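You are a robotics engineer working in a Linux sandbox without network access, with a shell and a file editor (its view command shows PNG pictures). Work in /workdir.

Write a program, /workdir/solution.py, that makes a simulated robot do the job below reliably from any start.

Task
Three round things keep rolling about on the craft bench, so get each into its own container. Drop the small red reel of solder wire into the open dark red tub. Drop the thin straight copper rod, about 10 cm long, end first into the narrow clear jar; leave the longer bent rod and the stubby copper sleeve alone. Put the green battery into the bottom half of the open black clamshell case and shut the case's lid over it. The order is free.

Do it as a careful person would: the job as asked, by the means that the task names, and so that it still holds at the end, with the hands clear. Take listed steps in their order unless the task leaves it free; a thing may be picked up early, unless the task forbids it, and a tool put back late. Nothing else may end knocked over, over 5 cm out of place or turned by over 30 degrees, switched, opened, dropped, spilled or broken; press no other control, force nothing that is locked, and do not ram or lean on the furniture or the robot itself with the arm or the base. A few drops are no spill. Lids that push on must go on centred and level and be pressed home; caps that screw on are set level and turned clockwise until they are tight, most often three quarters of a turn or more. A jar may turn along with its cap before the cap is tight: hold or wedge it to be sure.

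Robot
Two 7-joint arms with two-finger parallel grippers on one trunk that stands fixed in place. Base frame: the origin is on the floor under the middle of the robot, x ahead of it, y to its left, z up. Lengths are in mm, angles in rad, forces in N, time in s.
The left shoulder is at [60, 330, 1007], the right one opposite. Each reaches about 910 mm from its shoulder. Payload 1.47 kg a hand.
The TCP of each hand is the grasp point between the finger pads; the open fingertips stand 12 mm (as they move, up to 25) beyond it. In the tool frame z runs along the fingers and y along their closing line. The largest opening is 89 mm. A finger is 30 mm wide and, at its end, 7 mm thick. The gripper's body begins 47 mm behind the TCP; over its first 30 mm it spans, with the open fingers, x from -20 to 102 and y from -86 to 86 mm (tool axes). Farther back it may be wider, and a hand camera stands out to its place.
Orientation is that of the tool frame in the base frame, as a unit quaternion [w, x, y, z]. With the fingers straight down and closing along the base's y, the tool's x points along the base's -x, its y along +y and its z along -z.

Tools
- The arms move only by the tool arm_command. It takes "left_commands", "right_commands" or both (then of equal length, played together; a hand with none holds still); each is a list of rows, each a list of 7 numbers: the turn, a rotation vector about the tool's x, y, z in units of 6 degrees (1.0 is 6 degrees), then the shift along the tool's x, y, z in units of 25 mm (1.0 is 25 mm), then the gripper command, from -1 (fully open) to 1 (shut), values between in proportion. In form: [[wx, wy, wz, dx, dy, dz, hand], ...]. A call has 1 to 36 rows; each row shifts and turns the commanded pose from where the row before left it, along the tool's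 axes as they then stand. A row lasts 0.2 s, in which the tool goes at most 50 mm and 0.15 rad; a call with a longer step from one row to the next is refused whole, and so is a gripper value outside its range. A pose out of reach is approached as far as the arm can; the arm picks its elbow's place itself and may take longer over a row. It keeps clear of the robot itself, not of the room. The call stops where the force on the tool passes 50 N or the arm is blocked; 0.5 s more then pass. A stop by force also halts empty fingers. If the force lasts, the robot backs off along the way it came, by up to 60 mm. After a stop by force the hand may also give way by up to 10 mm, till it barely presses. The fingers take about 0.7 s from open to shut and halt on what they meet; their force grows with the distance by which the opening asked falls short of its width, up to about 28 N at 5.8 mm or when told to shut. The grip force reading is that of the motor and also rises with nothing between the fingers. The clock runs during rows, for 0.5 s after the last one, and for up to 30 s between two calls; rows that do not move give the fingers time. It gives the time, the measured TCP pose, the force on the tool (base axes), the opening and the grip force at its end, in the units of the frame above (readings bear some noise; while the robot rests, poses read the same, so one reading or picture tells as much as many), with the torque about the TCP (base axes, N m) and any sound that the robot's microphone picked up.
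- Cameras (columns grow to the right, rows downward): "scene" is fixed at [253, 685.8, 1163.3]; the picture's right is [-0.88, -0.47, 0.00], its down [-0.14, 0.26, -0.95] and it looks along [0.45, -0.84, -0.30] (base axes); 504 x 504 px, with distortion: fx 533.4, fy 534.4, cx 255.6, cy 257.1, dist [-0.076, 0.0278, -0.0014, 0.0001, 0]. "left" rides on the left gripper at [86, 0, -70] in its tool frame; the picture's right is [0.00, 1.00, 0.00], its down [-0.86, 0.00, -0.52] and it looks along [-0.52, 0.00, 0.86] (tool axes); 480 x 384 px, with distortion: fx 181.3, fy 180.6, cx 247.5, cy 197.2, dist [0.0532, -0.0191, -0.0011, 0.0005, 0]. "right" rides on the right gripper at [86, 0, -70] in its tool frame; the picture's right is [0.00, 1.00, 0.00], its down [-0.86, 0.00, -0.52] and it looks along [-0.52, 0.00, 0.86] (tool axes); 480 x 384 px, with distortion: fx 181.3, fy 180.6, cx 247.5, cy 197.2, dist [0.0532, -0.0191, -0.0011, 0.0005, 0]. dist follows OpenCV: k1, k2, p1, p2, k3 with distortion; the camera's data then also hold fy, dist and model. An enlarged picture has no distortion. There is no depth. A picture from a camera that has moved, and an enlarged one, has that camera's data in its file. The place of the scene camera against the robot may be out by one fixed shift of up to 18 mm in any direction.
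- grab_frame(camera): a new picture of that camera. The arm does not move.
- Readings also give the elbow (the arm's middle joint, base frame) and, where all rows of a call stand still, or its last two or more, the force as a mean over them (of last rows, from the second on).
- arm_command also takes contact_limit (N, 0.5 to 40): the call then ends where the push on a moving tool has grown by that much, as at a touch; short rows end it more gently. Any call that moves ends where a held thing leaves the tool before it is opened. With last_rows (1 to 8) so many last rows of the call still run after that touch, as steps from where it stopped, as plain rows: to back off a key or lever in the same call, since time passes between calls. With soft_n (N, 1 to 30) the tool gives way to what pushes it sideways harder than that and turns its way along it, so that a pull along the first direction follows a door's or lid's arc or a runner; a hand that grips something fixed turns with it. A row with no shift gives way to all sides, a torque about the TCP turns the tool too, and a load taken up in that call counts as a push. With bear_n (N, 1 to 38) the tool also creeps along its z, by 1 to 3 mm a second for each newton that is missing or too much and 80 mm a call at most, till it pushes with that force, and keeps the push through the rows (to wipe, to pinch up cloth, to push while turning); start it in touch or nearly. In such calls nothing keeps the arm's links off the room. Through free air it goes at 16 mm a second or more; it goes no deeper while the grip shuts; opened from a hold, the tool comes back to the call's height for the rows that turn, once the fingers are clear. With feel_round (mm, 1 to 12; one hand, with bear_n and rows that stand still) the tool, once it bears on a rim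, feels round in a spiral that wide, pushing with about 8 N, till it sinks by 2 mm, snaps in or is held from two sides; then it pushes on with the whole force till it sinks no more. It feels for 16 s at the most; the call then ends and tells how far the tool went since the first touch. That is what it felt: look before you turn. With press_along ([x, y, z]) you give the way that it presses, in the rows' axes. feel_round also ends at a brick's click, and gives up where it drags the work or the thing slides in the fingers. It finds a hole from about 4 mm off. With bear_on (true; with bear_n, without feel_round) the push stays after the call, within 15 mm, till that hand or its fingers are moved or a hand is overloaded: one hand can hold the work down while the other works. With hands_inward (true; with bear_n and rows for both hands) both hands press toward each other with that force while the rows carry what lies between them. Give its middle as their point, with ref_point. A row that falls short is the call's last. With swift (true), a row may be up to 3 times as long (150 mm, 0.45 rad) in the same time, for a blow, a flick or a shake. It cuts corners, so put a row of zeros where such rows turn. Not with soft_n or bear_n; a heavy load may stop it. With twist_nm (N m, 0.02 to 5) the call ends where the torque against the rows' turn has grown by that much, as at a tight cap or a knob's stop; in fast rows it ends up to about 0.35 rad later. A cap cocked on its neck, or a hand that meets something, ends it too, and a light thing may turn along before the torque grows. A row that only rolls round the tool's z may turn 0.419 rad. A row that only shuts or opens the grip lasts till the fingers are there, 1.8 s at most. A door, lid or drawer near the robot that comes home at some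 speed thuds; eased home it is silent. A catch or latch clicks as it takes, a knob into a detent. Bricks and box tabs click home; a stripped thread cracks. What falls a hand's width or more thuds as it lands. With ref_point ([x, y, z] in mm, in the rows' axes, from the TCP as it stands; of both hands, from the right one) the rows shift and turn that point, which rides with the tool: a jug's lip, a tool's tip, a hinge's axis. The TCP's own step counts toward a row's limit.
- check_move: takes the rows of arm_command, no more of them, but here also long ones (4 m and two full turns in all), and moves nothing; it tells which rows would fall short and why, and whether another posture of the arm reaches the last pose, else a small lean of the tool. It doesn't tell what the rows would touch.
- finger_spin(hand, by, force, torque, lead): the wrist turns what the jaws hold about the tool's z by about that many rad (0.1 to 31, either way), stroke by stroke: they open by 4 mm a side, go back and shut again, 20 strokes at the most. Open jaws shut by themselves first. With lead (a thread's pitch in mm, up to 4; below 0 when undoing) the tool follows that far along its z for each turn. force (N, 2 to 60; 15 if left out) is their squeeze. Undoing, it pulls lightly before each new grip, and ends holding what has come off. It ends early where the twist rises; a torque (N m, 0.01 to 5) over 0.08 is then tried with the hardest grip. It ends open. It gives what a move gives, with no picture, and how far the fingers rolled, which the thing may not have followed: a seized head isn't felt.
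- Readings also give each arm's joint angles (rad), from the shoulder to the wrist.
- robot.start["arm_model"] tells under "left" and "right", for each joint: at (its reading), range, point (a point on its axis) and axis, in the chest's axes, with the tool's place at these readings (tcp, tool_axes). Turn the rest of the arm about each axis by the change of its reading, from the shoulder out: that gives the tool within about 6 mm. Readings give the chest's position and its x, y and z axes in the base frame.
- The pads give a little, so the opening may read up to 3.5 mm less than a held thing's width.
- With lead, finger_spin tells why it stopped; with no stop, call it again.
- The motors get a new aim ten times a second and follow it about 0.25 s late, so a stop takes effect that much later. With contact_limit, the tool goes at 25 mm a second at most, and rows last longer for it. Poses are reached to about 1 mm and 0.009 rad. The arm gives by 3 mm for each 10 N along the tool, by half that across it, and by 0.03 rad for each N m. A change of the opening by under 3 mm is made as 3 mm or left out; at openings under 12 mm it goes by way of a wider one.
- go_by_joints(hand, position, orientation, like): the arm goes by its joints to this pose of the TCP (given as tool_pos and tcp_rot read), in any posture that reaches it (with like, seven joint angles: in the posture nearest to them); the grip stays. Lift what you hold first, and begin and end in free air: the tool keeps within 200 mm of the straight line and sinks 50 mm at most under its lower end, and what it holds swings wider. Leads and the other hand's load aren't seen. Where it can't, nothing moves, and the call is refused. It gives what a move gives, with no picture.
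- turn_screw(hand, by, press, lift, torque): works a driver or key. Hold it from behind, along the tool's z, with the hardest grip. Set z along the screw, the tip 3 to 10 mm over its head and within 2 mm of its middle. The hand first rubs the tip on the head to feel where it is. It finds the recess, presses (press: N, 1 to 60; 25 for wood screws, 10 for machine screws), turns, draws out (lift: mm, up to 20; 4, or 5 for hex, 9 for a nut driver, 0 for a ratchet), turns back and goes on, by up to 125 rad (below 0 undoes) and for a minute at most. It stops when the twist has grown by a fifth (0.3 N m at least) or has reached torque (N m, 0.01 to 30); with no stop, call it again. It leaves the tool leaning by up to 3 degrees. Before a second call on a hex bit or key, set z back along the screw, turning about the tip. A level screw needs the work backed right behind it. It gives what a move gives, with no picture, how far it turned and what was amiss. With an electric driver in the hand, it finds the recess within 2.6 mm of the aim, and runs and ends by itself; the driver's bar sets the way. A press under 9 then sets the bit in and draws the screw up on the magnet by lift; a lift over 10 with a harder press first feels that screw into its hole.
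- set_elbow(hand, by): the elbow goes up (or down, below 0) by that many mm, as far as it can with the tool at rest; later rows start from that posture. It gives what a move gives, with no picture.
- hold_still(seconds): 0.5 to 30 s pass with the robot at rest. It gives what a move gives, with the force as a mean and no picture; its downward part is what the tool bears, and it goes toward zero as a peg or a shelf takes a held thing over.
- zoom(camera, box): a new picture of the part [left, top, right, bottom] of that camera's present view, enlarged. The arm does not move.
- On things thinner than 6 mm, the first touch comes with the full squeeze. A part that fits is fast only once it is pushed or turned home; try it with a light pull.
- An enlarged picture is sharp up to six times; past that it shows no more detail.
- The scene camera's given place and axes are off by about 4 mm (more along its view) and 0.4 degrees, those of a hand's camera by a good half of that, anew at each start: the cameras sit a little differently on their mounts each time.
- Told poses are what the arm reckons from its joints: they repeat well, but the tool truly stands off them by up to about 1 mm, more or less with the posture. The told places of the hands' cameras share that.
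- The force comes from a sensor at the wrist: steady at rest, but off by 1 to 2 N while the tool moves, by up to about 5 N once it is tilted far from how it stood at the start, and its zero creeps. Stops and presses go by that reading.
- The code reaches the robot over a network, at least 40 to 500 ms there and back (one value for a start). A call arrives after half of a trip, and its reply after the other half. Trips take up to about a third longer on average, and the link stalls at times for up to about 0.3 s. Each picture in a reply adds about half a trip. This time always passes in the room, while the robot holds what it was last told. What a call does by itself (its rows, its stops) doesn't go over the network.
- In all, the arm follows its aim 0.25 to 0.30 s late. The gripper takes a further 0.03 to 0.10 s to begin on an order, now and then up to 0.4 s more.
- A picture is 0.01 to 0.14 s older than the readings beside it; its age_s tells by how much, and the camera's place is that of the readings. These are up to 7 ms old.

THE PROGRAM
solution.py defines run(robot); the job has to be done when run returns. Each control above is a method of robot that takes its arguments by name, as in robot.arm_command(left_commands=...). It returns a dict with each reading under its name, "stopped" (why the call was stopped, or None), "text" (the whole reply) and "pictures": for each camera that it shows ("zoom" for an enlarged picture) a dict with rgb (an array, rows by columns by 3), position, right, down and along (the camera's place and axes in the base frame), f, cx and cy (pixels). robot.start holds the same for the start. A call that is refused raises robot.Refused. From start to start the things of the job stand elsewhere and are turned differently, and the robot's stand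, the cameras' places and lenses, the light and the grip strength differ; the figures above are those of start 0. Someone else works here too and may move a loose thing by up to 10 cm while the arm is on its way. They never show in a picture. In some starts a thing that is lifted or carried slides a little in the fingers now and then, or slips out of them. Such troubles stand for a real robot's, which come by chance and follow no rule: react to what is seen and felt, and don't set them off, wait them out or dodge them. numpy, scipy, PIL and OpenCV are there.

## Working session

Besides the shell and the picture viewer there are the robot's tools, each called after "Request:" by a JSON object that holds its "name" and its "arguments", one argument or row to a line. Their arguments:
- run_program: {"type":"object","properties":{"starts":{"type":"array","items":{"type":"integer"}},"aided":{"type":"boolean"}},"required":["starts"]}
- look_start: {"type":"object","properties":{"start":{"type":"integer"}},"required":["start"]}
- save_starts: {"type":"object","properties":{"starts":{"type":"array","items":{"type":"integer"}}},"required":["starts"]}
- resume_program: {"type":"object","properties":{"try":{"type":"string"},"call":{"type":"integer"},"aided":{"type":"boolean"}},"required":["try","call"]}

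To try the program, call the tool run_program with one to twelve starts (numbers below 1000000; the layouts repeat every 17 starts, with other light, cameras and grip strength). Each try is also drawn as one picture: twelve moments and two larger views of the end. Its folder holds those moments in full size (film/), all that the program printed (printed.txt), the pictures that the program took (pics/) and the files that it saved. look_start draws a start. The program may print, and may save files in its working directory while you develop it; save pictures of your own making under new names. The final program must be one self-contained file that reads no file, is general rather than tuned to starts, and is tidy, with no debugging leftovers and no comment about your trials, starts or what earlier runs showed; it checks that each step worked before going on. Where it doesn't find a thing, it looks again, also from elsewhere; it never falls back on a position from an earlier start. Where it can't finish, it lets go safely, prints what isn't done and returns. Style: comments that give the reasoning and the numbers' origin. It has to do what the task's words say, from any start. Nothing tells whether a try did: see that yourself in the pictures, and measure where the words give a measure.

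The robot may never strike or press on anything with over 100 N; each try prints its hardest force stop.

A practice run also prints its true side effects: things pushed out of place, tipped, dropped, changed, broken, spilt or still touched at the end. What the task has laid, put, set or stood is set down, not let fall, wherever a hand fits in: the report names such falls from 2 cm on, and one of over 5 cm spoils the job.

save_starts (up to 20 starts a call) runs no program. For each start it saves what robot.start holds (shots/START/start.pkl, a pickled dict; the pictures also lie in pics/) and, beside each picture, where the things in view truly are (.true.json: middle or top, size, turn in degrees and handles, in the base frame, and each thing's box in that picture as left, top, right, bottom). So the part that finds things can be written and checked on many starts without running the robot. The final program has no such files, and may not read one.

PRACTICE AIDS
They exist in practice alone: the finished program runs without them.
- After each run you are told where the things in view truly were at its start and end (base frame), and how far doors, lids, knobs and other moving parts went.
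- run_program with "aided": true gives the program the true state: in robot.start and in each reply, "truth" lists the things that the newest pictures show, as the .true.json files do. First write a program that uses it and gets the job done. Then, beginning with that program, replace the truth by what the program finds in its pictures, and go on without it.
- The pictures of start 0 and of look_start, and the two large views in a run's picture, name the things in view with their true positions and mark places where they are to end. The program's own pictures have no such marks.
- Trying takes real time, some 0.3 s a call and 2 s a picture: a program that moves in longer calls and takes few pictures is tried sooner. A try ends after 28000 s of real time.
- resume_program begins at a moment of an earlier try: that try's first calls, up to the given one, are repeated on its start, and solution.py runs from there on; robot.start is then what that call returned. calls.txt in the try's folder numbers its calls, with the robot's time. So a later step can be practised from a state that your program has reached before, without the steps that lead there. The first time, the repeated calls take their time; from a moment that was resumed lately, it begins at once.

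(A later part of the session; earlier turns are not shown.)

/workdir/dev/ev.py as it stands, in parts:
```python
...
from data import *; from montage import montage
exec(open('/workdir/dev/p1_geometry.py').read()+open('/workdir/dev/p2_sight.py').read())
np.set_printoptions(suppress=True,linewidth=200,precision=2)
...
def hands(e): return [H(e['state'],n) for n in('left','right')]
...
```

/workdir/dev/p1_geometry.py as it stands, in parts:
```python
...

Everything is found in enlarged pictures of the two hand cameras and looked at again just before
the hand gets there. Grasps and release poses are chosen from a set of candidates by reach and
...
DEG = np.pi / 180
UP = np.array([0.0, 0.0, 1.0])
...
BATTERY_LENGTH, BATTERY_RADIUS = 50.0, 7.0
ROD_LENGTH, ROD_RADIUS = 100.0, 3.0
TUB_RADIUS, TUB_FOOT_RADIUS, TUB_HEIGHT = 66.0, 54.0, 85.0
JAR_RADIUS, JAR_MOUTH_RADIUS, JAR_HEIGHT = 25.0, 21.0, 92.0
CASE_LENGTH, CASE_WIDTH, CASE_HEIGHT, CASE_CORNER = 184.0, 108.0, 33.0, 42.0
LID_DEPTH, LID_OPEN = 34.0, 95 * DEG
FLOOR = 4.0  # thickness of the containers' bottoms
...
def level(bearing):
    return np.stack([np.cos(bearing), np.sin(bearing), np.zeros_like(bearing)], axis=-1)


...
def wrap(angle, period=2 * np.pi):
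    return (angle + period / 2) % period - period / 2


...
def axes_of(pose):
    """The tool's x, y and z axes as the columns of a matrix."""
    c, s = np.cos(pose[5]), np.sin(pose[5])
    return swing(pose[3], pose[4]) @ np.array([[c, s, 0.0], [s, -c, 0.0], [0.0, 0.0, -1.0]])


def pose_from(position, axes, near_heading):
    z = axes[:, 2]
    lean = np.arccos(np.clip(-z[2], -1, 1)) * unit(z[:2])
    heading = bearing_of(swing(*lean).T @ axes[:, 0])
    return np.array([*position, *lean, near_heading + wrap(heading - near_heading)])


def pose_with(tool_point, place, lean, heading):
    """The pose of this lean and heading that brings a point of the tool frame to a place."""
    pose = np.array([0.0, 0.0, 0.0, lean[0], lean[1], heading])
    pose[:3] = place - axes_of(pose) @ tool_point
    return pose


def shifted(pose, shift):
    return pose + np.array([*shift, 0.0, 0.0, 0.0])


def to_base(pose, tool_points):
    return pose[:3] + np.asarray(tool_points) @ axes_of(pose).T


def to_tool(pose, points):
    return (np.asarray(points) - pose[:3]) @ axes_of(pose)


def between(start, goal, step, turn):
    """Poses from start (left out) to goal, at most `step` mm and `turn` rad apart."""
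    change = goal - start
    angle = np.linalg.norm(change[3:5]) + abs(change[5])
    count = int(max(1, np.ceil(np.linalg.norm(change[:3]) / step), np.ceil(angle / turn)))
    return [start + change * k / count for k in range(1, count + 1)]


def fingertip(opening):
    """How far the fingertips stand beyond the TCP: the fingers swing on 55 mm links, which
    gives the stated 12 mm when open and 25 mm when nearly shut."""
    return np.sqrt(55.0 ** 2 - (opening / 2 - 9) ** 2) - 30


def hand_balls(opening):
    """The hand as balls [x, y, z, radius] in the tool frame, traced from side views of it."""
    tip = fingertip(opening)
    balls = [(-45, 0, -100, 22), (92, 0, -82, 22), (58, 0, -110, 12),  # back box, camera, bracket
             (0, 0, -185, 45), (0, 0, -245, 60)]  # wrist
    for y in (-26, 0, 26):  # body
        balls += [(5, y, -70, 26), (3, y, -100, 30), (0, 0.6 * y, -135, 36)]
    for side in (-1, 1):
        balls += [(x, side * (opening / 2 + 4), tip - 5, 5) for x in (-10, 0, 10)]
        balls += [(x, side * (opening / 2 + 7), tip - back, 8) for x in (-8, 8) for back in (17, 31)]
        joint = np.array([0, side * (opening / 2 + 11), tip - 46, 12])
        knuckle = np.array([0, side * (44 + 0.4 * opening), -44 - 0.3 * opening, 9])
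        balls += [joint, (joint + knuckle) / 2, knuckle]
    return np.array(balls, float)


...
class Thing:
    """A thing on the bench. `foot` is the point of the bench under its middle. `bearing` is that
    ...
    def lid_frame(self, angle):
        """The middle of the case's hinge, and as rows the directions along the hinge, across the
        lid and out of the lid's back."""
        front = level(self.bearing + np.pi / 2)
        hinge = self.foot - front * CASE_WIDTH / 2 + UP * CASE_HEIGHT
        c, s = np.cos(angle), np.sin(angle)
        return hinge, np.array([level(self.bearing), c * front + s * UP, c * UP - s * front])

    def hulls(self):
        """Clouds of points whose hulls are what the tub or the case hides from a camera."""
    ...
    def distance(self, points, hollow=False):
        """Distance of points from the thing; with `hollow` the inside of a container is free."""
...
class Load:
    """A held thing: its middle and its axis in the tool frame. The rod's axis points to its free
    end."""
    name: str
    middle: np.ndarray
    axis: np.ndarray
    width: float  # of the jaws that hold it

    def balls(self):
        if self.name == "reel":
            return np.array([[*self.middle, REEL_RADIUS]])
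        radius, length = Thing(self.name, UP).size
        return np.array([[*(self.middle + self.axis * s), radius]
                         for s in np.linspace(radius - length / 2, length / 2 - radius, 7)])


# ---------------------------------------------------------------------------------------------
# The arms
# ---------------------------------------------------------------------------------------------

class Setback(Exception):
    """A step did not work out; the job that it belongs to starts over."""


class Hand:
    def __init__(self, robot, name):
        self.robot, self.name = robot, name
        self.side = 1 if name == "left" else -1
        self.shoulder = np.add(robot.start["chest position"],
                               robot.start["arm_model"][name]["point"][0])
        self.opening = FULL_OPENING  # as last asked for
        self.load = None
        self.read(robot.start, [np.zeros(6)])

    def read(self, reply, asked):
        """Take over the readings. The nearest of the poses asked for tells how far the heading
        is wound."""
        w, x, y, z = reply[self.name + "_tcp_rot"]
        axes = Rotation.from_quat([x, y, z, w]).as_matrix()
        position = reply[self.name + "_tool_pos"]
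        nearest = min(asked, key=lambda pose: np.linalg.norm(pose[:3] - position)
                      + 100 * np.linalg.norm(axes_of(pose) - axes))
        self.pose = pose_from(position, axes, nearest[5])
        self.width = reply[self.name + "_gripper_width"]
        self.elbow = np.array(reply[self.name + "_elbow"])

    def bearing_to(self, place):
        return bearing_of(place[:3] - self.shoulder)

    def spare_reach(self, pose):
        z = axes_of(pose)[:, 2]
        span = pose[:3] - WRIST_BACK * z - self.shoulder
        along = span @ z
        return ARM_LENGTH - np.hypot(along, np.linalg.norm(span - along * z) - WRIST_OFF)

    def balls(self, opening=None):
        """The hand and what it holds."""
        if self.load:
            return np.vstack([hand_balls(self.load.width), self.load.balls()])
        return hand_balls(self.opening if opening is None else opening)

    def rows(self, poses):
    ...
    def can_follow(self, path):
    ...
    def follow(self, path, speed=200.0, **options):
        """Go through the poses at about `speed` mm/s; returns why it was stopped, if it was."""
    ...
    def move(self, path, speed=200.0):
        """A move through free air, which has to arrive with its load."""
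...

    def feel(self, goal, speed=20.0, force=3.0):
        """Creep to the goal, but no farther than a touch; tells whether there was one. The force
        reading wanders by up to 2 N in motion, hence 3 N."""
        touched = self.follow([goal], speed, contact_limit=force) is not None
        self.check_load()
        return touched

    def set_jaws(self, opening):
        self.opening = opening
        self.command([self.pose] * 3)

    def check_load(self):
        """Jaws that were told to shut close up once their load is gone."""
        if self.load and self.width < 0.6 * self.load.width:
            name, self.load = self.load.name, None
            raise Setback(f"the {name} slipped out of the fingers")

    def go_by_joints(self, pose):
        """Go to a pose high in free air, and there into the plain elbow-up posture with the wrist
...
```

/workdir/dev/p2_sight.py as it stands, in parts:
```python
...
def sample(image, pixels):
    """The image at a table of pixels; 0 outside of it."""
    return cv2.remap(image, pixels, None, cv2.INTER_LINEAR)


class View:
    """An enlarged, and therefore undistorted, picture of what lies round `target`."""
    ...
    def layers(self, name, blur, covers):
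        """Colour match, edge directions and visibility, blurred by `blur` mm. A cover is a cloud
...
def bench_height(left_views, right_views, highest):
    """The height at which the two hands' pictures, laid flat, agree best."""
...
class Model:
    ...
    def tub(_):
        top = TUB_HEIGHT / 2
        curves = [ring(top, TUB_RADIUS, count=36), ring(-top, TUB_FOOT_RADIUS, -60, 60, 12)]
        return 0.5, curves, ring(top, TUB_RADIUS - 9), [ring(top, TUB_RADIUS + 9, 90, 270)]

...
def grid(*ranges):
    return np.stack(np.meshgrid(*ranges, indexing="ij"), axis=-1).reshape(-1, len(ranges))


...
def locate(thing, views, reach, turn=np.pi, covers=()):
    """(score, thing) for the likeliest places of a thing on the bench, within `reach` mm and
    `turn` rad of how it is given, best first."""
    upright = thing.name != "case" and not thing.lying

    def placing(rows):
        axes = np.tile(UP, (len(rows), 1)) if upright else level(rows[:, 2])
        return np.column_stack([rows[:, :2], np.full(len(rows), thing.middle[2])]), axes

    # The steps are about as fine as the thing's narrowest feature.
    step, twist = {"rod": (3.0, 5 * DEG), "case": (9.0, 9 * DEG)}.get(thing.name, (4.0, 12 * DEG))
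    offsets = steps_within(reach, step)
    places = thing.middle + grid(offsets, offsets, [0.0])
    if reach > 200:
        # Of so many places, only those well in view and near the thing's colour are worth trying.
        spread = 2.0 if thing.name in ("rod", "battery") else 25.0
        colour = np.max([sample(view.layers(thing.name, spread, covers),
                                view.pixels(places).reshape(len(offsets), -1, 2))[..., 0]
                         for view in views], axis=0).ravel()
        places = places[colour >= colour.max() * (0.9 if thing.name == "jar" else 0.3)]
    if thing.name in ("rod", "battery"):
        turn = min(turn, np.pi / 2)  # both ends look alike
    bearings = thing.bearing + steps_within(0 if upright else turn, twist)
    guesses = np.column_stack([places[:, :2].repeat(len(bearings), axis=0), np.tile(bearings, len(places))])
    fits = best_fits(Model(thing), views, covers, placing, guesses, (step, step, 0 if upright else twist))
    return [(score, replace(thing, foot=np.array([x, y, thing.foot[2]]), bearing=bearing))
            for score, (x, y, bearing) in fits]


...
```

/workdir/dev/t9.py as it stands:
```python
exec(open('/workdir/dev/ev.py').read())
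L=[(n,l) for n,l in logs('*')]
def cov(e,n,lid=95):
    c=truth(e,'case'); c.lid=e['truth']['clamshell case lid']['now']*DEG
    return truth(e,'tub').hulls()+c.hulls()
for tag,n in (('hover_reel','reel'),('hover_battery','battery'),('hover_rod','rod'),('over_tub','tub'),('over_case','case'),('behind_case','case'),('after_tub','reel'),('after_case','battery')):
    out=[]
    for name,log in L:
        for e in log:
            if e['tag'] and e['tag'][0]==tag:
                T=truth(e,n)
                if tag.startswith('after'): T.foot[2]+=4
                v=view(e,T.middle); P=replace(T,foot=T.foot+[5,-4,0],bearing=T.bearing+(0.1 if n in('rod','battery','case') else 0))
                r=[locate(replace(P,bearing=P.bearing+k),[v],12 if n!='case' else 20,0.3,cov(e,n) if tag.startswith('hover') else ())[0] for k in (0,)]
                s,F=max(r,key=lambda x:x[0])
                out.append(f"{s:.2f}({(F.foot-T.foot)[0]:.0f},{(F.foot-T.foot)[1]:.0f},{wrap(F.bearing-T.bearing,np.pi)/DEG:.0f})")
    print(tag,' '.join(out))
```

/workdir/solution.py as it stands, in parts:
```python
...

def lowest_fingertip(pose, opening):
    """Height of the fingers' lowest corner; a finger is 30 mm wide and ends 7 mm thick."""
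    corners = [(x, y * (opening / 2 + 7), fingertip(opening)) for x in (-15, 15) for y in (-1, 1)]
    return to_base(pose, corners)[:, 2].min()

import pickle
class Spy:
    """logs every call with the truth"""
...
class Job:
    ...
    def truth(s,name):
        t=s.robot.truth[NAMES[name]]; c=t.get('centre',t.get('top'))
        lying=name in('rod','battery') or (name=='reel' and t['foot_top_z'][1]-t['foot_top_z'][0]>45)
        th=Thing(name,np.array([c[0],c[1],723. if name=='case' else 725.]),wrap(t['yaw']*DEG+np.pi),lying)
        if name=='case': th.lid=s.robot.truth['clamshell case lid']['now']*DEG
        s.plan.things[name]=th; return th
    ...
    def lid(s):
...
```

```bash
cd /workdir; cp dev/p3_work.py dev/p3_old.py; python3 - <<'E'
s=open('dev/p2_sight.py').read()
a=s.index("    places = thing.middle + grid(offsets"); b=s.index('    if thing.name in ("rod", "battery"):\n        turn')
s=s[:a]+'''    places = thing.middle + grid(offsets, offsets, [0.0])
    # Away from the given place, only those well in view and near its colour are worth trying.
    spread = 2.0 if thing.name in ("rod", "battery") else 25.0
    pixels = [view.pixels(places).reshape(len(offsets), -1, 2) for view in views]
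    colour = np.max([sample(view.layers(thing.name, spread, covers), table)[..., 0].ravel()
                     for view, table in zip(views, pixels)], axis=0)
    places = places[(colour > max(colour.max() * (0.9 if thing.name == "jar" else 0.3), 0.02))
                    | (np.linalg.norm(places - thing.middle, axis=1) < 15)]
'''+s[b:]
open('dev/p2_sight.py','w').write(s)

g=open('dev/p1_geometry.py').read()
g=g.replace('''    width: float  # of the jaws that hold it

''','''    width: float  # of the jaws that hold it
    origin: np.ndarray  # the pose in which it was gripped

    @property
    def free_end(self):
        return self.middle + self.axis * ROD_LENGTH / 2

''')
g=g.replace('''        self.read(robot.start, [np.zeros(6)])

''','''        self.read(robot.start, [np.zeros(6)])
        picture = robot.start["pictures"][name]
        self.eye = to_tool(self.pose, picture["position"])
        self.camera_axes = np.array([picture["right"], picture["down"], picture["along"]]) @ axes_of(self.pose)
        self.focal, self.centre = picture["f"], np.array([picture["cx"], picture["cy"]])
        self.picture_size = np.array(picture["rgb"].shape[1::-1])

''')
g=g.replace('''        self.elbow = np.array(reply[self.name + "_elbow"])
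''','')
g=g.replace('''    def balls(self, opening=None):
        """The hand and what it holds."""
        if self.load:
            return np.vstack([hand_balls(self.load.width), self.load.balls()])
        return hand_balls(self.opening if opening is None else opening)
''','''    def balls(self):
        """The hand and what it holds."""
        if self.load:
            return np.vstack([hand_balls(self.load.width), self.load.balls()])
        return hand_balls(self.opening)

    def box_round(self, point, radius):
        """The part of the camera's picture that shows a ball round the point."""
        local = self.camera_axes @ (to_tool(self.pose, point) - self.eye)
        depth = max(local[2], 30.0)
        height = self.picture_size[1]
        zoom = np.clip(height * depth ** 2 / (2 * self.focal * radius * np.linalg.norm(local)), 1, 6)
        half = self.picture_size / zoom / 2
        middle = np.clip(self.centre + self.focal * local[:2] / depth, half, self.picture_size - half)
        return [*(middle - half), *(middle + half)]
''')
open('dev/p1_geometry.py','w').write(g)
E
cat > dev/p3_work.py <<'E'


# ---------------------------------------------------------------------------------------------
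# Planning
# ---------------------------------------------------------------------------------------------

CONTAINER = {"reel": "tub", "battery": "case", "rod": "jar"}
HOVER = 70.0  # the last look before a grasp is taken from this far above it
CLUTTER = 40.0  # the tools that lie about on the bench are all lower than this
ROD_GRIP = 13.0  # the pads bite this far from the rod's end, so that most of it hangs free
LID_PUSH_RADIUS = 78.0  # from the hinge: on the flat of the lid's back, with good leverage


@dataclass
class Style:
    """A way to take a thing, wherever it lies."""
    turn: float  # of the hand's heading from the thing's bearing
    lean: float  # toward the heading
    roll: float  # sideways
    slack: float  # how much wider than the thing the jaws are opened


class Planner:
    """Knows where the things are, and works out grasps, release poses and routes among them."""

    def __init__(self):
        self.bench = None  # height of the bench top
        self.things = {}

    def gaps(self, centres, radii, skip=(), hollow=None):
        """The least gap between each set of balls and the things."""
        gaps = np.full(centres.shape[:-1], 200.0)
        for name, thing in self.things.items():
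            if name not in skip:
                gaps = np.minimum(gaps, thing.distance(centres, name == hollow) - radii)
        return gaps.min(axis=-1)

    def route(self, start, goal, balls, skip=(), margin=18.0):
        """Straight from start to goal as seen from above, and only as high as needed to clear
        everything: what slips out of a low hand does not fall far."""
        poses = np.array([start] + between(start, goal, 30, 0.26))
        centres = np.array([to_base(pose, balls[:, :3]) for pose in poses])
        raised = centres[:, None] + np.arange(0.0, 260.0, 8.0)[:, None, None] * UP
        free = self.gaps(raised, balls[:, 3], skip) >= margin
        free &= (raised[..., 2] - balls[:, 3]).min(axis=-1) >= self.bench + CLUTTER
        lifts = 8.0 * np.logical_or.accumulate(~free[:, ::-1], axis=1).sum(axis=1)
        # The neighbours of a raised pose are raised too, so that the legs between them are clear.
        needed = ndimage.maximum_filter1d((poses[:, 2] + lifts) * (lifts > 0), 3)
        poses[:, 2] = np.maximum(poses[:, 2], needed)
        return list(poses) + [goal]

    def cost(self, hand, pose, balls, skip=(), hollow=None):
        """How unwelcome a working pose is for lack of reach or room; infinite if it won't do."""
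        spare = min(hand.spare_reach(pose), hand.spare_reach(shifted(pose, UP * HOVER)))
        if spare < 4 or abs(pose[5] - hand.bearing_to(pose)) > 190 * DEG:
            return np.inf
        centres = to_base(pose, balls[:, :3])
        body_height = (centres[:, 2] - balls[:, 3])[balls[:, 2] < -40].min() - self.bench
        gap = min(self.gaps(centres, balls[:, 3], skip, hollow), body_height - 10)
        if gap < 1:
            return np.inf
        return 0.5 * max(0, 30 - spare) + 0.15 * max(0, 16 - gap) ** 2

    @staticmethod
    def grasp(thing, style):
        """The pose with the open fingers' lowest corner on the bench, and the load it yields."""
        radius, length = thing.size
        width = length if thing.name == "reel" and thing.lying else 2 * radius
        heading = thing.bearing + style.turn
        pose = leaning(heading, style.lean, style.roll)
        axes = axes_of(pose)
        # A leaning finger reaches lowest with one corner, and a thin thing is pinched there.
        corner = {"rod": 12, "battery": 7, "reel": 0}[thing.name] * np.clip(style.lean / (20 * DEG), -1, 1)
        bite = np.array([-corner, 0, fingertip(width) - min(thing.middle[2] - thing.foot[2], 14)])
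        # The rod's free end lies on the camera's side, away from the body of a leaning hand.
        axis = level(heading) if thing.name == "rod" else thing.axis
        pose[:3] = thing.middle - axes @ bite - axis * (length / 2 - ROD_GRIP) * (thing.name == "rod")
        pose[2] += thing.foot[2] - lowest_fingertip(pose, width + style.slack)
        # The fingertips advance as they close, so the hand rises by as much before it shuts. The
        # reel is taken 5 mm higher still, so that it reaches deeper into the tub.
        advance = thing.foot[2] - lowest_fingertip(pose, width)
        origin = shifted(pose, UP * (advance + {"rod": 0.3, "battery": 1.0, "reel": 5.0}[thing.name]))
        return pose, Load(thing.name, to_tool(origin, thing.middle), axis @ axes, width, origin)

    @staticmethod
    def styles(hand, thing):
        """(cost, style): little lean gives the fuller bite, and the camera should face outward,
        where it sees the work and the wrist is far from its stops. Jaws that leave 12 mm a side
        allow for three times the camera's error; half of that has to do where room is short."""
        outward = hand.bearing_to(thing.foot) - thing.bearing
        if thing.lying:
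            first = np.pi / 2 if thing.name == "reel" else 0.0
            turns = [outward + wrap(first + half - outward) for half in (0, np.pi)]
        else:
            turns = outward + np.arange(-90, 91, 30) * DEG
        leans = (-20, -10, 0, 10, 17, 24, 31, 38, 45)
        rolls = (-20, -10, 0, 10, 20) if thing.name == "battery" else (0,)
        for turn, lean, roll, slack in product(turns, leans, rolls, (24, 13)):
            cost = 0.4 * abs(lean) + 0.5 * abs(roll) + 0.1 * abs(turn - outward) / DEG + 2 * (24 - slack)
            yield cost, Style(turn, lean * DEG, roll * DEG, slack)

    def releases(self, hand, load):
        """(cost, pose) of the ways to bring the load down into its container, best first."""
        ways = {"reel": self.reel_releases, "battery": self.battery_releases, "rod": self.rod_releases}
        options = ways[load.name](hand, load, self.things[CONTAINER[load.name]])
        return cheapest(option for option in options if option[0] < np.inf)

    def reel_releases(self, hand, load, tub):
        # The finger links meet the rim when the TCP is about 37 mm below it.
        level_lean = np.arctan2(load.axis[0], -load.axis[2]) if abs(load.axis[2]) > 0.7 else 0.0
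        for turn, lean in product((-60, -30, 0, 30, 60), (0, 10, 17, 24, 31)):
            pose = placed(leaning(hand.bearing_to(tub.foot) + turn * DEG, lean * DEG), [0, 0, -20], tub.foot)
            pose[2] = tub.foot[2] + TUB_HEIGHT - 37
            cost = self.cost(hand, pose, hand_balls(load.width), skip=("tub", "reel"))
            yield cost + 0.1 * abs(turn) + 0.2 * lean + 0.5 * abs(lean - level_lean / DEG), pose

    def battery_releases(self, hand, load, case):
        # The battery goes down level, with the hand clear of the walls and of the open lid.
        balls = np.vstack([hand_balls(load.width + 12), load.balls()])
        lean = wrap(np.arctan2(load.axis[2], load.axis[0]), np.pi)
        along, front = level(case.bearing), level(case.bearing + np.pi / 2)
        for turn, roll, ahead, aside in product(range(-60, 61, 20), (-12, 0, 12), (-35, 0, 35), (0, 12)):
            place = case.foot + ahead * along + aside * front + UP * (FLOOR + BATTERY_RADIUS)
            pose = placed(leaning(hand.bearing_to(case.foot) + turn * DEG, lean, roll * DEG), load.middle, place)
            cost = self.cost(hand, pose, balls, skip=("battery",), hollow="case")
            yield cost + 0.05 * abs(turn) + 0.3 * abs(roll) + 0.05 * abs(ahead), pose

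    def rod_releases(self, hand, load, jar):
        # The rod hangs straight down when the tool leans by the angle between rod and fingers,
        # with the camera underneath. The fingers end just above the jar's rim. The jar also has
        # room for a slant of 16 degrees about the middle of the 70 mm that go in.
        lean = np.arctan2(load.axis[0], load.axis[2])
        for turn, roll, slant, short in product(range(-60, 61, 15), (-np.pi, np.pi), (-16, -8, 0, 8, 16), (0, 15)):
            pose = leaning(hand.bearing_to(jar.foot) + turn * DEG, lean - slant * DEG)
            pose[5] += roll
            pose = placed(pose, load.free_end - 35 * load.axis, jar.foot)
            pose[2] += jar.foot[2] + JAR_HEIGHT + 2 + short - lowest_fingertip(pose, load.width)
            cost = self.cost(hand, pose, hand_balls(load.width + 16), skip=("jar", "rod"))
            winding = abs(pose[5] - hand.bearing_to(pose)) / DEG
            yield cost + 0.1 * abs(turn) + abs(slant) + short + 0.3 * max(0, winding - 165), pose

    def transfers(self, hands, thing):
        """(cost, hand, style, release pose) for taking a thing to its container, best first."""
        options = []
        for hand in hands:
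            releases = {}  # by lean, which decides how the thing sits in the hand
            for cost, style in self.styles(hand, thing):
                pose, load = self.grasp(thing, style)
                cost += self.cost(hand, pose, hand_balls(load.width + style.slack), skip=(thing.name,))
                if cost < np.inf:
                    if style.lean not in releases:
                        releases[style.lean] = self.releases(hand, load)[:2]
                    options += [(cost + extra, hand, style, pose) for extra, pose in releases[style.lean]]
        return cheapest(options)

    def lid_pushes(self, hands):
        """(cost, hand, poses): the shut fingers' tip comes up to the open lid from behind and
        goes round the hinge with it, to 8 mm above where its back lies when shut."""
        case = self.things["case"]
        stages = [(LID_OPEN, 35)] + [(angle, 8) for angle in np.linspace(LID_OPEN, 0, 11)]
        options = []
        for hand, turn, lean, ahead in product(hands, range(-60, 61, 20), (10, 20, 30, 40), (-35, 0, 35)):
            heading = hand.bearing_to(case.foot) + turn * DEG
            arc = []
            for angle, gap in stages:
                hinge, axes = case.lid_frame(angle)
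                place = hinge + np.array([ahead, LID_PUSH_RADIUS, LID_DEPTH + gap]) @ axes
                arc.append(placed(leaning(heading, lean * DEG), [-15, 0, fingertip(0)], place))
            cost = (self.cost(hand, arc[0], hand_balls(0))
                    + max(self.cost(hand, pose, hand_balls(0), skip=("case",)) for pose in (arc[5], arc[-1])))
            crosswise = abs(wrap(heading - case.bearing, np.pi)) / DEG
            if cost < np.inf:
                options.append((cost + 0.2 * lean + 0.2 * crosswise + 0.1 * abs(ahead), hand, arc))
        return cheapest(options)


def cheapest(options):
    return sorted(options, key=lambda option: option[0])
E
python3 - <<'E'
g=open('/workdir/dev/p1_geometry.py').read()
a=g.index('def pose_with'); b=g.index('def shifted')
g=g[:a]+'''def leaning(heading, lean, roll=0.0):
    """A pose at the origin that leans toward its heading, and is then rolled about that."""
    axes = axes_of([0, 0, 0, *(lean * level(heading)[:2]), heading])
    return pose_from(np.zeros(3), Rotation.from_rotvec(level(heading) * roll).as_matrix() @ axes, heading)


def placed(pose, tool_point, place):
    """The pose, shifted so that a point of the tool frame comes to a place."""
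    return shifted(pose, place - to_base(pose, tool_point))


'''+g[b:]
g=g.replace('''def hand_balls(opening):''','''def lowest_fingertip(pose, opening):
    """Height of the fingers' lowest corner; a finger is 30 mm wide and ends 7 mm thick."""
    corners = [(x, y * (opening / 2 + 7), fingertip(opening)) for x in (-15, 15) for y in (-1, 1)]
    return to_base(pose, corners)[:, 2].min()


def hand_balls(opening):''')
open('/workdir/dev/p1_geometry.py','w').write(g)
E
cat > dev/p4_job.py <<'E'


# ---------------------------------------------------------------------------------------------
# Keeping track of the bench
# ---------------------------------------------------------------------------------------------

# The hands look from (ahead, aside), this high above the bench and leaning forward so that their
# cameras face down. The later lookouts see behind the containers and out to the sides.
LOOKOUTS = ((500, 200), (630, 130), (420, 420))
LOOKOUT_HEIGHT, LOOKOUT_LEAN = 280.0, 40 * DEG
SURVEY_BOXES = ((10, 30, 250, 222), (230, 30, 470, 222))  # the picture above the fingers, in two halves
NUDGE = 130.0  # a thing may be moved by 100 mm, and then roll a little
ASTRAY = 16.0  # a thing seen this far from its place has moved: twice the cameras' worst error
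# Least scores for a thing anywhere on the bench: between what it gets in full view, and what the
# things that look most like it get.
LEAST_SCORE = {"reel": 0.6, "battery": 0.6, "rod": 0.75, "tub": 0.55, "case": 0.62, "jar": 0.3}
GLIMPSE = 0.27  # enough for a half hidden thing near its known place


class Lookout(Planner):
    """Moves the cameras about, and keeps the places of the things up to date."""

    def __init__(self, robot):
        super().__init__()
        self.robot = robot
        self.hands = [Hand(robot, "left"), Hand(robot, "right")]

    def other(self, hand):
        return self.hands[1 - self.hands.index(hand)]

    def zoom(self, hand, box, target):
        reply = self.robot.zoom(camera=hand.name, box=[int(edge) for edge in box])
        return View(reply["pictures"]["zoom"], target, self.hands)

    def look(self, hand, point, radius):
        return self.zoom(hand, hand.box_round(point, radius), point)

    def covers(self):
        return [hull for name in ("tub", "case") if name in self.things for hull in self.things[name].hulls()]

    def park(self, hand, pose):
        """Take an empty hand to a pose high above the bench."""
        if self.bench is not None:
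            if np.allclose(hand.pose, pose, atol=(3, 3, 3, 0.05, 0.05, 0.05)):
                return
            path = self.route(hand.pose, pose, hand.balls())
            if hand.can_follow(path):
                return hand.move(path, 240)
            hand.follow([shifted(hand.pose, UP * max(0, pose[2] - hand.pose[2]))])
        hand.go_by_joints(pose)

    def stand_by(self, hand, *things):
        """Take the idle hand to the side of the things, which leaves the other's body and arm
        100 mm of room, and turn its camera toward the last of them."""
        aside = hand.side * (max(hand.side * thing.foot[1] for thing in things) + 290)
        place = [things[-1].foot[0] - 270, aside, self.bench + LOOKOUT_HEIGHT]
        self.park(hand, shifted(leaning(-hand.side * 40 * DEG, 55 * DEG), place))

    def survey(self, ahead, aside):
        """For each hand, pictures of all that it sees from this lookout. Until the bench has been
        seen, the hands stay as high as the shoulders."""
        height = self.hands[0].shoulder[2] if self.bench is None else self.bench + LOOKOUT_HEIGHT
        # The hand that is farther in has to make room first.
        for hand in sorted(self.hands, key=lambda hand: hand.side * hand.pose[1]):
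            self.park(hand, shifted(leaning(0.0, LOOKOUT_LEAN), [ahead, hand.side * aside, height]))
        middle = np.array([ahead + 200, 0, height - LOOKOUT_HEIGHT])
        cameras = [[self.zoom(hand, box, middle) for box in SURVEY_BOXES] for hand in self.hands]
        if self.bench is None:
            self.bench = bench_height(*cameras, highest=height - 60)
        return cameras

    def find(self, name, cameras):
        """Look for a thing in a survey, first near its last place; tells whether it was found."""
        searches = [(Thing(name, np.array([*cameras[0][0].eye[:1] + 200, 0, self.bench])), 560, LEAST_SCORE[name])]
        if name in self.things:
            searches.insert(0, (self.things[name], NUDGE, 0.45 if name in CONTAINER else LEAST_SCORE[name]))
        for start, reach, least in searches:
            if name == "jar":
                # Glass is too faint for one wide picture: both together name the likely places,
                # and close-ups of each decide.
                likely = locate(start, cameras[0] + cameras[1], reach)[:3]
                sightings = ([locate(jar, [self.look(hand, jar.middle, 70)], 12)[0] for hand in self.hands]
                             for _, jar in likely)
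            else:
                postures = {"reel": (False, True)}.get(name, (name in CONTAINER,))
                covers = self.covers() if name in CONTAINER else ()
                sightings = [[locate(replace(start, lying=lying), views, reach, covers=covers)[0]
                              for lying in postures for views in cameras]]
            for fits in sightings:
                score, best = max(fits, key=lambda fit: fit[0])
                if score >= least:
                    # The cameras' errors are independent, so their mean is better than either.
                    feet = [thing.foot for good, thing in fits
                            if good >= 0.8 * score and np.linalg.norm(thing.foot - best.foot) < ASTRAY]
                    self.things[name] = replace(best, foot=np.mean(feet, axis=0))
                    return True
        return False

    def has_moved(self, name, views, covers=()):
        """Compare a thing's place with fresh pictures, and take over the new one if it differs.
        Returns that, and how the pictures show it."""
        known = self.things[name]
        score, seen = locate(known, views, NUDGE, 60 * DEG, covers)[0]
        if score < GLIMPSE:
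            raise Setback(f"the {name} is no longer to be seen")
        moved = (np.linalg.norm(seen.foot - known.foot) > ASTRAY or abs(seen.bearing - known.bearing) > 12 * DEG)
        if moved:
            self.things[name] = seen
        return moved, seen

    def container_has_moved(self, name):
        views = [self.look(hand, self.things[name].middle, 190) for hand in self.hands]
        return self.has_moved(name, views)[0]

    def is_inside(self, name, cameras):
        """Whether the pictures show a thing in its container."""
        container = self.things[CONTAINER[name]]
        if name == "rod":
            # It takes both cameras to tell a rod in the jar from one behind it.
            return rod_in_jar_score(container, [self.look(hand, container.middle, 80) for hand in self.hands]) > 0.5
        for lying, views in product((True, False) if name == "reel" else (True,), cameras):
            score, thing = locate(Thing(name, container.foot + UP * FLOOR, 0.0, lying), views, CASE_LENGTH / 2)[0]
            if score > GLIMPSE and container.distance(thing.middle) < 0:
                return True
        return False


# ---------------------------------------------------------------------------------------------
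# The job
# ---------------------------------------------------------------------------------------------

# The rod comes last: the hand lies almost on its side for it, and needs the room that the reel,
# the battery and the open lid take up.
STEPS = {"reel": "the reel is not in the tub", "battery": "the battery is not in the case",
         "lid": "the case is not shut", "rod": "the rod is not in the jar"}
ATTEMPTS = 6  # for each step
# How far above its release pose a load is clear of the container's rim.
ABOVE_RIM = {"reel": 85.0, "battery": 55.0, "rod": 100.0}


class Job(Lookout):
    def __init__(self, robot):
        super().__init__(robot)
        self.done = set()
        self.lid_pushed = False

    def work(self):
        """Look the bench over and do one step, until all are done or have had their attempts."""
        attempts = dict.fromkeys(STEPS, 0)
        for _ in range(ATTEMPTS * len(STEPS)):
            try:
                missing = self.take_stock()
                possible = [step for step in STEPS if step not in self.done and attempts[step] < ATTEMPTS
                            and not missing & {step, CONTAINER.get(step, "case")}
                            and (step != "lid" or "battery" in self.done)]
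                if not possible:
                    break
                # After two failures the other steps get their turn: they may clear the way.
                step = min(possible, key=lambda step: attempts[step] // 2)
                attempts[step] += 1
                self.shut_lid() if step == "lid" else self.transfer(step)
            except (Setback, self.robot.Refused) as trouble:
                print(f"Starting over: {trouble}")
                self.let_go()
        for step, lack in STEPS.items():
            if step not in self.done:
                print(f"Not done: {lack}.")

    def take_stock(self):
        """Find all that is still needed, from further lookouts if need be, and note what is in
        its container. Returns the names of what could not be found."""
        loose = [name for name in CONTAINER if name not in self.done]
        missing = {*loose, *(CONTAINER[name] for name in loose)} | ({"case"} if "lid" not in self.done else set())
        for lookout in LOOKOUTS:
            cameras = self.survey(*lookout)
            for name in (*CONTAINER.values(), *CONTAINER):
                if name not in missing:
                    continue
                if CONTAINER.get(name) in self.things and self.is_inside(name, cameras):
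                    self.finish(name)
                # A lid that was pushed part of the way no longer looks like the open case's.
                if name in self.done or self.find(name, cameras) or (name == "case" and self.lid_pushed):
                    missing.remove(name)
            if not missing:
                break
        return missing

    def finish(self, name):
        self.done.add(name)
        self.things.pop(name, None)

    def transfer(self, name):
        thing, container = self.things[name], self.things[CONTAINER[name]]
        for _, hand, style, release in self.transfers(self.hands, thing)[:16]:
            self.stand_by(self.other(hand), thing, container)
            grasp, load = self.grasp(thing, style)
            approach = self.route(hand.pose, shifted(grasp, UP * HOVER), hand_balls(load.width + style.slack))
            carry = self.route(grasp, shifted(release, UP * ABOVE_RIM[name]),
                               np.vstack([hand_balls(load.width), load.balls()]), skip=(name,))
            if hand.can_follow(approach + carry + [release]):
                break
        else:
            raise Setback(f"neither hand can take the {name} to the {container.name}")
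        hand.opening = load.width + style.slack
        hand.move(approach)
        self.pick_up(hand, name, style)
        self.insert_rod(hand) if name == "rod" else self.set_down(hand)

    def pick_up(self, hand, name, style):
        view = self.look(hand, self.things[name].middle, 100)
        moved, self.things[name] = self.has_moved(name, [view], self.covers())
        if moved:
            raise Setback(f"the {name} has moved")
        grasp, load = self.grasp(self.things[name], style)
        hand.move([shifted(grasp, UP * HOVER)])
        # The pictures give the bench's height to within 10 mm; the fingers feel the rest.
        touched = hand.feel(shifted(grasp, -18 * UP))
        error = hand.pose[2] - grasp[2]
        if not touched or error > 12:
            raise Setback(f"the fingers did not come down on the bench beside the {name}")
        load.origin[2] += error
        hand.move([load.origin])
        hand.set_jaws(0)
        if abs(hand.width - load.width) > 4:  # the pads give by up to 3.5 mm
            hand.set_jaws(load.width + style.slack)
            raise Setback(f"the fingers missed the {name}")
        hand.load = load
        self.bench += error
        for thing in self.things.values():
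            thing.foot[2] = self.bench
        hand.move([shifted(hand.pose, UP * CLUTTER)], 100)

    def carry(self, hand, above, margin):
        """Carry the load to `above(release pose)`; returns the release pose. Of equal ones that
        is taken which turns the hand least."""
        options = [(cost + 0.05 * abs(pose[5] - hand.pose[5]) / DEG, pose)
                   for cost, pose in self.releases(hand, hand.load)]
        for _, release in cheapest(options)[:12]:
            path = self.route(hand.pose, above(release), hand.balls(), (hand.load.name,), margin)
            if hand.can_follow(path + [release]):
                hand.move(path, 100)
                return release
        raise Setback(f"the {CONTAINER[hand.load.name]} is out of reach")

    def set_down(self, hand):
        """Lower the reel or the battery into its container, by touch, and let go of it there."""
        name, container = hand.load.name, CONTAINER[hand.load.name]
        for _ in range(3):
            release = self.carry(hand, lambda pose: shifted(pose, UP * ABOVE_RIM[name]), 14)
            if self.container_has_moved(container):
                continue
            touched = hand.feel(shifted(release, -15 * UP))
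            # A touch far too early is the load on the rim. The battery has to meet the floor; the
            # tub is too deep for that, and the reel drops the last 2 cm.
            arrived = hand.pose[2] < release[2] + 15 and (touched or name == "reel")
            if not self.container_has_moved(container) and arrived:
                break
            hand.move([shifted(hand.pose, UP * (release[2] + ABOVE_RIM[name] - hand.pose[2]))], 100)
        else:
            raise Setback(f"the {name} did not go into the {container}")
        if touched and name == "reel":
            hand.move([shifted(hand.pose, UP * 3)])  # the opening fingers must not lever on the rim
        hand.release(8 if name == "reel" else 12)
        hand.move([shifted(hand.pose, UP * 110)])
        if self.is_inside(name, [[self.look(hand, self.things[container].middle, 100)]]):
            self.finish(name)

    def sight_rod(self, hand):
        """See from the side how the rod sits in the fingers and where the jar is; returns how far
        the rod's tip is off the jar's axis."""
        view = self.look(self.other(hand), self.things["jar"].foot + UP * JAR_HEIGHT, 150)
        _, seen = self.has_moved("jar", [view])
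        # Shifting the camera until it shows the jar in its place takes its error out of the rod's.
        jar = self.things["jar"]
        view.eye += jar.foot - seen.foot
        score, load = locate_held_rod(hand.load, hand.pose, [view])
        if score < GLIMPSE:
            raise Setback("the rod is not to be seen in the fingers")
        hand.load = load
        return np.linalg.norm((to_base(hand.pose, load.free_end) - jar.foot)[:2])

    def insert_rod(self, hand):
        """A rod that misses would tip the light jar without being felt, so the other hand watches
        it above the mouth and again when it is a third of the way in."""
        def entry(release, height):
            return placed(release, hand.load.free_end, self.things["jar"].foot + UP * (JAR_HEIGHT + height))

        for _ in range(5):
            release = self.carry(hand, lambda pose: entry(pose, 30), 25)
            aimed, at_mouth = hand.pose, entry(release, 0)
            if self.sight_rod(hand) > 5:  # a third of the 15 mm that the mouth leaves round the rod
                continue
            blocked = hand.feel(at_mouth) or hand.feel(at_mouth + (release - at_mouth) / 3)
            if not blocked and self.sight_rod(hand) < JAR_MOUTH_RADIUS - ROD_RADIUS:
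                break
            hand.move([aimed], 60)
        else:
            raise Setback("the rod did not go into the jar")
        if hand.feel(release):
            hand.move([shifted(hand.pose, UP * 3)])
        hand.release(14)
        hand.move([shifted(hand.pose, UP * 40)], 100)

    def shut_lid(self):
        case = self.things["case"]
        for _, hand, arc in self.lid_pushes(self.hands)[:12]:
            self.stand_by(self.other(hand), case)
            approach = self.route(hand.pose, shifted(arc[0], UP * 80), hand_balls(0))
            if hand.can_follow(approach + arc):
                break
        else:
            raise Setback("neither hand can get behind the lid")
        hand.opening = 0
        hand.move(approach)
        if not self.lid_pushed and self.container_has_moved("case"):
            raise Setback("the case has moved")
        self.lid_pushed = True
        # The lid swings with under 1 N, so 8 N means that something is in the way.
        if hand.feel(arc[0]) or hand.follow(arc, 25, contact_limit=8):
            raise Setback("the hand met something on its way round the hinge")
        touched = hand.feel(shifted(hand.pose, -18 * UP), speed=5, force=5)
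        gap = lowest_fingertip(hand.pose, 0) - (self.bench + CASE_HEIGHT + LID_DEPTH)
        hand.move([shifted(hand.pose, UP * 60)], 100)
        # The bench's height is known to 3 mm, counting the mat that it may have been felt on.
        if not touched or abs(gap) > 4:
            raise Setback("the lid did not come to rest on the case")
        case.lid = 0.0
        self.done.add("lid")

    def let_go(self):
        """Lay a held thing down, by touch, where it came from."""
        for hand in self.hands:
            if hand.load:
                origin = hand.load.origin
                hand.follow(self.route(hand.pose, shifted(origin, UP * HOVER), hand.balls(), (hand.load.name,)), 100)
                hand.follow([shifted(hand.pose, UP * (origin[2] - 10 - hand.pose[2]))], 25, contact_limit=3)
                hand.release(13)


def run(robot):
    Job(robot).work()
E
python3 - <<'E'
g=open('/workdir/dev/p1_geometry.py').read()
g=g.replace('''    def check_load(self):''','''    def release(self, slack):
        width, self.load = self.load.width, None
        self.set_jaws(width + slack)

    def check_load(self):''')
g=g.replace("def feel(self, goal, speed=20.0, force=3.0):","def feel(self, goal, speed=22.0, force=3.0):")
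open('/workdir/dev/p1_geometry.py','w').write(g)
E
cat > dev/p5_spy.py <<'E'


import pickle, time, inspect
NAMES={'reel':'solder wire reel','tub':'dark red tub','battery':'rechargeable battery','rod':'short copper rod','jar':'clear parts jar','case':'shell case'}
class Spy:
    """logs every call; the truth is only printed, never used"""
    def __init__(s,robot):
        s.r=robot; s.start=robot.start; s.Refused=robot.Refused; s.truth={}; s.n=0; s.log=[]; s.last=robot.start; s.note(robot.start,'start',{})
    def note(s,r,name,kw):
        if 'left_tool_pos' in r: s.last=r
        for t in r.get('truth',[]):
            o=s.truth.get(t['name']); s.truth[t['name']]=t
            if o and 'centre' in t and np.linalg.norm(np.subtract(o['centre'],t['centre']))>3 and 'lid' not in t['name'] and min(np.linalg.norm(np.subtract(t['centre'],s.last[h+'_tool_pos']))/(75 if 'rod' in t['name'] else 40)+10*(s.last[h+'_grip_force']<10)+10*(s.last[h+'_gripper_width']<2) for h in('left','right'))>1:
                say('   MOVED',t['name'],o['centre'],'->',t['centre'],t.get('yaw'),t.get('tilt'))
        if r.get('stopped') and 'as much as was asked' not in r['stopped']: print('   STOPPED',s.n,r['stopped'])
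        if r.get('heard'): say('   HEARD',r['heard'])
        if r.get('pictures'): s.log.append(dict(n=s.n,tag=[f.function for f in inspect.stack(0)[2:9]],kw=kw,pictures=r['pictures'],truth=dict(s.truth),state={k:v for k,v in s.last.items() if k not in('pictures','truth','text','arm_model')}))
    def __getattr__(s,name):
        def call(**kw):
            s.n+=1; r=getattr(s.r,name)(**kw); s.note(r,name,kw); return r
        return call
SPY=None; NOTES=[]
def say(*a): NOTES.append(f"{SPY.n if SPY else 0} "+' '.join(map(str,a)))
def err(t):
    T=SPY.truth.get(NAMES[t.name])
    if not T: return np.round(t.foot[:2])
    return np.round(t.foot[:2]-T.get('centre',T.get('top'))[:2]).astype(int)
_locate=locate
def locate(thing,views,reach,*a,**k):
    r=_locate(thing,views,reach,*a,**k); s,t=r[0]
    far=max([s2 for s2,t2 in r if np.linalg.norm(t2.foot-t.foot)>ASTRAY],default=0)
    say(' loc',inspect.stack(0)[1].function,t.name,'lying' if t.lying else '',len(views),int(reach),f'{s:.2f} next {far:.2f}',err(t),round(t.bearing/DEG)); return r
_held=locate_held_rod
def locate_held_rod(load,pose,views):
    s,l=_held(load,pose,views); T=SPY.truth.get(NAMES['rod'])
    say(' held',f'{s:.2f}','tip change',np.round(l.free_end-load.free_end),'angle',round(np.arctan2(l.axis[2],l.axis[0])/DEG),'err',np.round(to_base(pose,l.middle)-T['centre']) if T else '',T and (T['yaw'],T['tilt'])); return s,l
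_injar=rod_in_jar_score
def rod_in_jar_score(j,v):
    s=_injar(j,v); say(' injar',round(s,2)); return s
_feel=Hand.feel
def feel(self,goal,*a,**k):
    t=_feel(self,goal,*a,**k); say(' feel',inspect.stack(0)[1].function,self.name,t,'dz',round(self.pose[2]-goal[2],1),'tip',round(lowest_fingertip(self.pose,self.width),1),'w',self.width,np.round(self.pose[3:]/DEG)); return t
Hand.feel=feel
_cf=Hand.can_follow
def cf(self,path):
    r=_cf(self,path)
    if not r: say(' cannot',inspect.stack(0)[1].function,self.name,np.round(path[-1][:3]),np.round(path[-1][3:]/DEG))
    return r
Hand.can_follow=cf
_lg=Job.let_go
def lg(self):
    import sys; say('SETBACK',sys.exc_info()[1]); _lg(self)
Job.let_go=lg
def run(robot):
    global SPY
    SPY=Spy(robot)
    try: Job(SPY).work()
    finally:
        pickle.dump(SPY.log,open('log.pkl','wb')); open('notes.txt','w').write('\n'.join(NOTES)+'\n')
E
cat > dev/build.sh <<'E'
#!/bin/sh
cd /workdir/dev
cat p1_geometry.py p2_sight.py p3_work.py p4_job.py > clean.py
if [ "$1" = spy ]; then cat clean.py p5_spy.py > ../solution.py; else cp clean.py ../solution.py; fi
python3 -m py_compile ../solution.py; python3 -m pyflakes clean.py 2>/dev/null; wc -l ../solution.py
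E
chmod +x dev/build.sh; dev/build.sh spy; python3 dev/t9.py
```

```text
1235 ../solution.py
hover_reel 0.77(-1,-0,0) 0.78(-1,0,0) 0.79(-1,1,0) 0.77(-1,-0,0) 0.83(-1,0,0) 0.83(-4,0,0) 0.79(-1,1,0) 0.78(-1,-0,0) 0.78(-3,-0,0) 0.80(2,3,0) 0.79(1,1,0) 0.84(-1,0,0) 0.76(-1,4,0)
hover_battery 0.86(-1,-2,-1) 0.89(2,2,-0) 0.85(0,-2,-1) 0.86(0,2,-1) 0.89(0,-2,-1) 0.90(4,2,-0) 0.87(2,1,-1) 0.86(3,2,-1) 0.79(3,0,-1) 0.86(-1,-2,-1) 0.87(-1,-2,-1) 0.88(3,0,-0)
hover_rod 0.89(-2,-3,-0) 0.87(-2,1,-1) 0.88(-2,-3,-0) 0.89(-0,-1,-2) 0.90(-3,-1,-1) 0.88(-2,1,-1) 0.87(-0,-0,-1) 0.91(-2,-1,-1) 0.90(0,5,0) 0.88(0,2,-1) 0.81(-3,-3,0) 0.37(-2,-0,-0) 0.89(-0,0,1) 0.89(1,0,1)
over_tub 0.44(-2,-0,0) 0.41(0,2,0) 0.40(-3,-1,0) 0.47(-1,1,0) 0.41(-7,0,0) 0.53(-3,1,0) 0.39(1,-1,0) 0.44(-1,-2,0) 0.46(-0,4,0) 0.41(0,3,0) 0.50(-1,-2,0) 0.51(-2,3,0)
over_case 0.39(0,-4,1) 0.49(1,1,-0) 0.40(0,-4,0) 0.45(-0,-0,-0) 0.48(-5,-2,-0) 0.51(-1,1,1) 0.40(1,-0,-0) 0.41(2,2,-0) 0.42(1,-0,-0) 0.38(3,-3,-0) 0.39(-0,-3,-0) 0.41(1,2,-0)
behind_case 0.47(0,-3,-0) 0.52(-2,-0,-0) 0.47(-1,-3,-0) 0.53(6,-26,2) 0.48(1,-1,-0) 0.58(19,-22,3) 0.47(26,-20,-0) 0.48(28,-19,1) 0.51(-2,-1,-0) 0.48(1,-2,-0) 0.48(-0,-5,-0) 0.53(25,-24,1)
after_tub 0.72(-1,0,0) 0.72(-1,2,0) 0.72(0,0,0) 0.71(-0,-1,0) 0.63(-2,-2,0) 0.75(0,2,0) 0.73(-0,0,0) 0.71(-2,-1,0) 0.76(2,5,0) 0.74(0,2,0) 0.75(-2,0,0) 0.75(-2,3,0)
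after_case 0.88(2,-1,1) 0.91(3,-0,-1) 0.88(3,-1,1) 0.88(-0,2,1) 0.90(-0,-2,-1) 0.92(5,0,-0) 0.86(3,3,2) 0.87(4,3,1) 0.90(2,2,-1) 0.87(3,-0,0) 0.88(1,-2,1) 0.90(3,2,1)
```

Request:
{"name": "run_program", "arguments": {
  "starts": [7,6],
  "aided": true
}}

```text
start 7: the program ran to its end; ended at 388 s after 238 calls; force stops 0; side effects: none; picture: runs/010_start7/film.png
truly, at the start (base frame, mm): solder wire reel middle [609.0, -95.0, 739.0], turned 180.0 degrees; dark red tub middle [740.0, 100.0, 767.0], turned 180.0 degrees; rechargeable battery middle [610.0, 40.0, 732.0], turned 180.0 degrees; shell case top [746.0, -186.0, 727.0], turned -162.0 degrees; short copper rod middle [680.0, -35.0, 728.0], turned 180.0 degrees; clear parts jar middle [800.0, -30.0, 771.0], turned 180.0 degrees; clamshell case lid middle [770.0, -264.0, 809.0], turned to 95.0 degrees (shut 0.0, open 95.0); copper sleeve middle [630.0, -340.0, 729.0], turned 180.0 degrees; black clamshell case middle [746.0, -186.0, 739.0], turned -162.0 degrees
truly, at the end (base frame, mm): solder wire reel middle [746.0, 95.0, 743.0], turned -161.0 degrees; dark red tub middle [741.0, 98.0, 767.0], turned 178.0 degrees; rechargeable battery middle [610.0, 40.0, 732.0], turned 180.0 degrees; short copper rod middle [680.0, -51.0, 728.0], turned -179.0 degrees; clear parts jar middle [800.0, -30.0, 771.0], turned 180.0 degrees; clamshell case lid middle [746.0, -185.0, 779.0], turned to -0.0 degrees (shut 0.0, open 95.0); copper sleeve middle [630.0, -340.0, 729.0], turned 180.0 degrees; black clamshell case middle [746.0, -186.0, 739.0], turned -162.0 degrees; grey bench mat middle [802.0, 203.0, 724.0], turned 180.0 degrees; 35 mm steel nail middle [679.0,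 446.0, 728.0], turned 180.0 degrees; pliers middle [698.0, -453.0, 731.0], turned -175.0 degrees; 45 mm steel nail middle [725.0, 433.0, 728.0], turned 150.0 degrees; bent copper rod middle [839.0, 243.0, 727.0], turned 176.0 degrees
truly, parts that move: clamshell case lid turns from 0 (shut) to 95 (open) degrees: 95 at the start, -0 to 95 on the way, -0 at the end
Starting over: the jar is no longer to be seen
Starting over: the jar is no longer to be seen
Starting over: the jar is no longer to be seen
Starting over: the jar is no longer to be seen
Starting over: the jar is no longer to be seen
Starting over: the jar is no longer to be seen
Not done: the rod is not in the jar.

start 6: the program ran to its end; ended at 457 s after 284 calls; force stops 0; side effects: none; picture: runs/010_start6/film.png
truly, at the start (base frame, mm): solder wire reel middle [609.0, -45.0, 739.0], turned 180.0 degrees; dark red tub middle [740.0, 150.0, 767.0], turned 180.0 degrees; rechargeable battery middle [610.0, 90.0, 732.0], turned 180.0 degrees; shell case top [746.0, -136.0, 727.0], turned -162.0 degrees; short copper rod middle [680.0, 15.0, 728.0], turned 180.0 degrees; clear parts jar middle [800.0, 20.0, 771.0], turned 180.0 degrees; clamshell case lid middle [770.0, -214.0, 809.0], turned to 95.0 degrees (shut 0.0, open 95.0)
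truly, at the end (base frame, mm): solder wire reel middle [746.0, 149.0, 743.0], turned -161.0 degrees; dark red tub middle [741.0, 150.0, 767.0], turned -179.0 degrees; rechargeable battery middle [743.0, -139.0, 734.0], turned -125.0 degrees; short copper rod middle [677.0, 15.0, 728.0], turned 180.0 degrees; clear parts jar middle [800.0, 20.0, 771.0], turned 180.0 degrees; clamshell case lid middle [746.0, -135.0, 779.0], turned to -0.0 degrees (shut 0.0, open 95.0); copper sleeve middle [630.0, -290.0, 729.0], turned 180.0 degrees; black clamshell case middle [746.0, -136.0, 739.0], turned -162.0 degrees; pliers middle [698.0, -403.0, 731.0], turned -175.0 degrees; grey bench mat middle [802.0, 253.0, 724.0], turned 180.0 degrees; cross screwdriver middle [670.0, -500.0, 738.0], turned -176.0 degrees; bent copper rod middle [839.0, 293.0, 727.0], turned 176.0 degrees
truly, parts that move: clamshell case lid turns from 0 (shut) to 95 (open) degrees: 95 at the start, -0 to 95 on the way, -0 at the end
Starting over: the jar is out of reach
Starting over: the jar is out of reach
Starting over: the jar is out of reach
Starting over: the jar is out of reach
Starting over: the jar is out of reach
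Starting over: the jar is out of reach
Not done: the rod is not in the jar.
```

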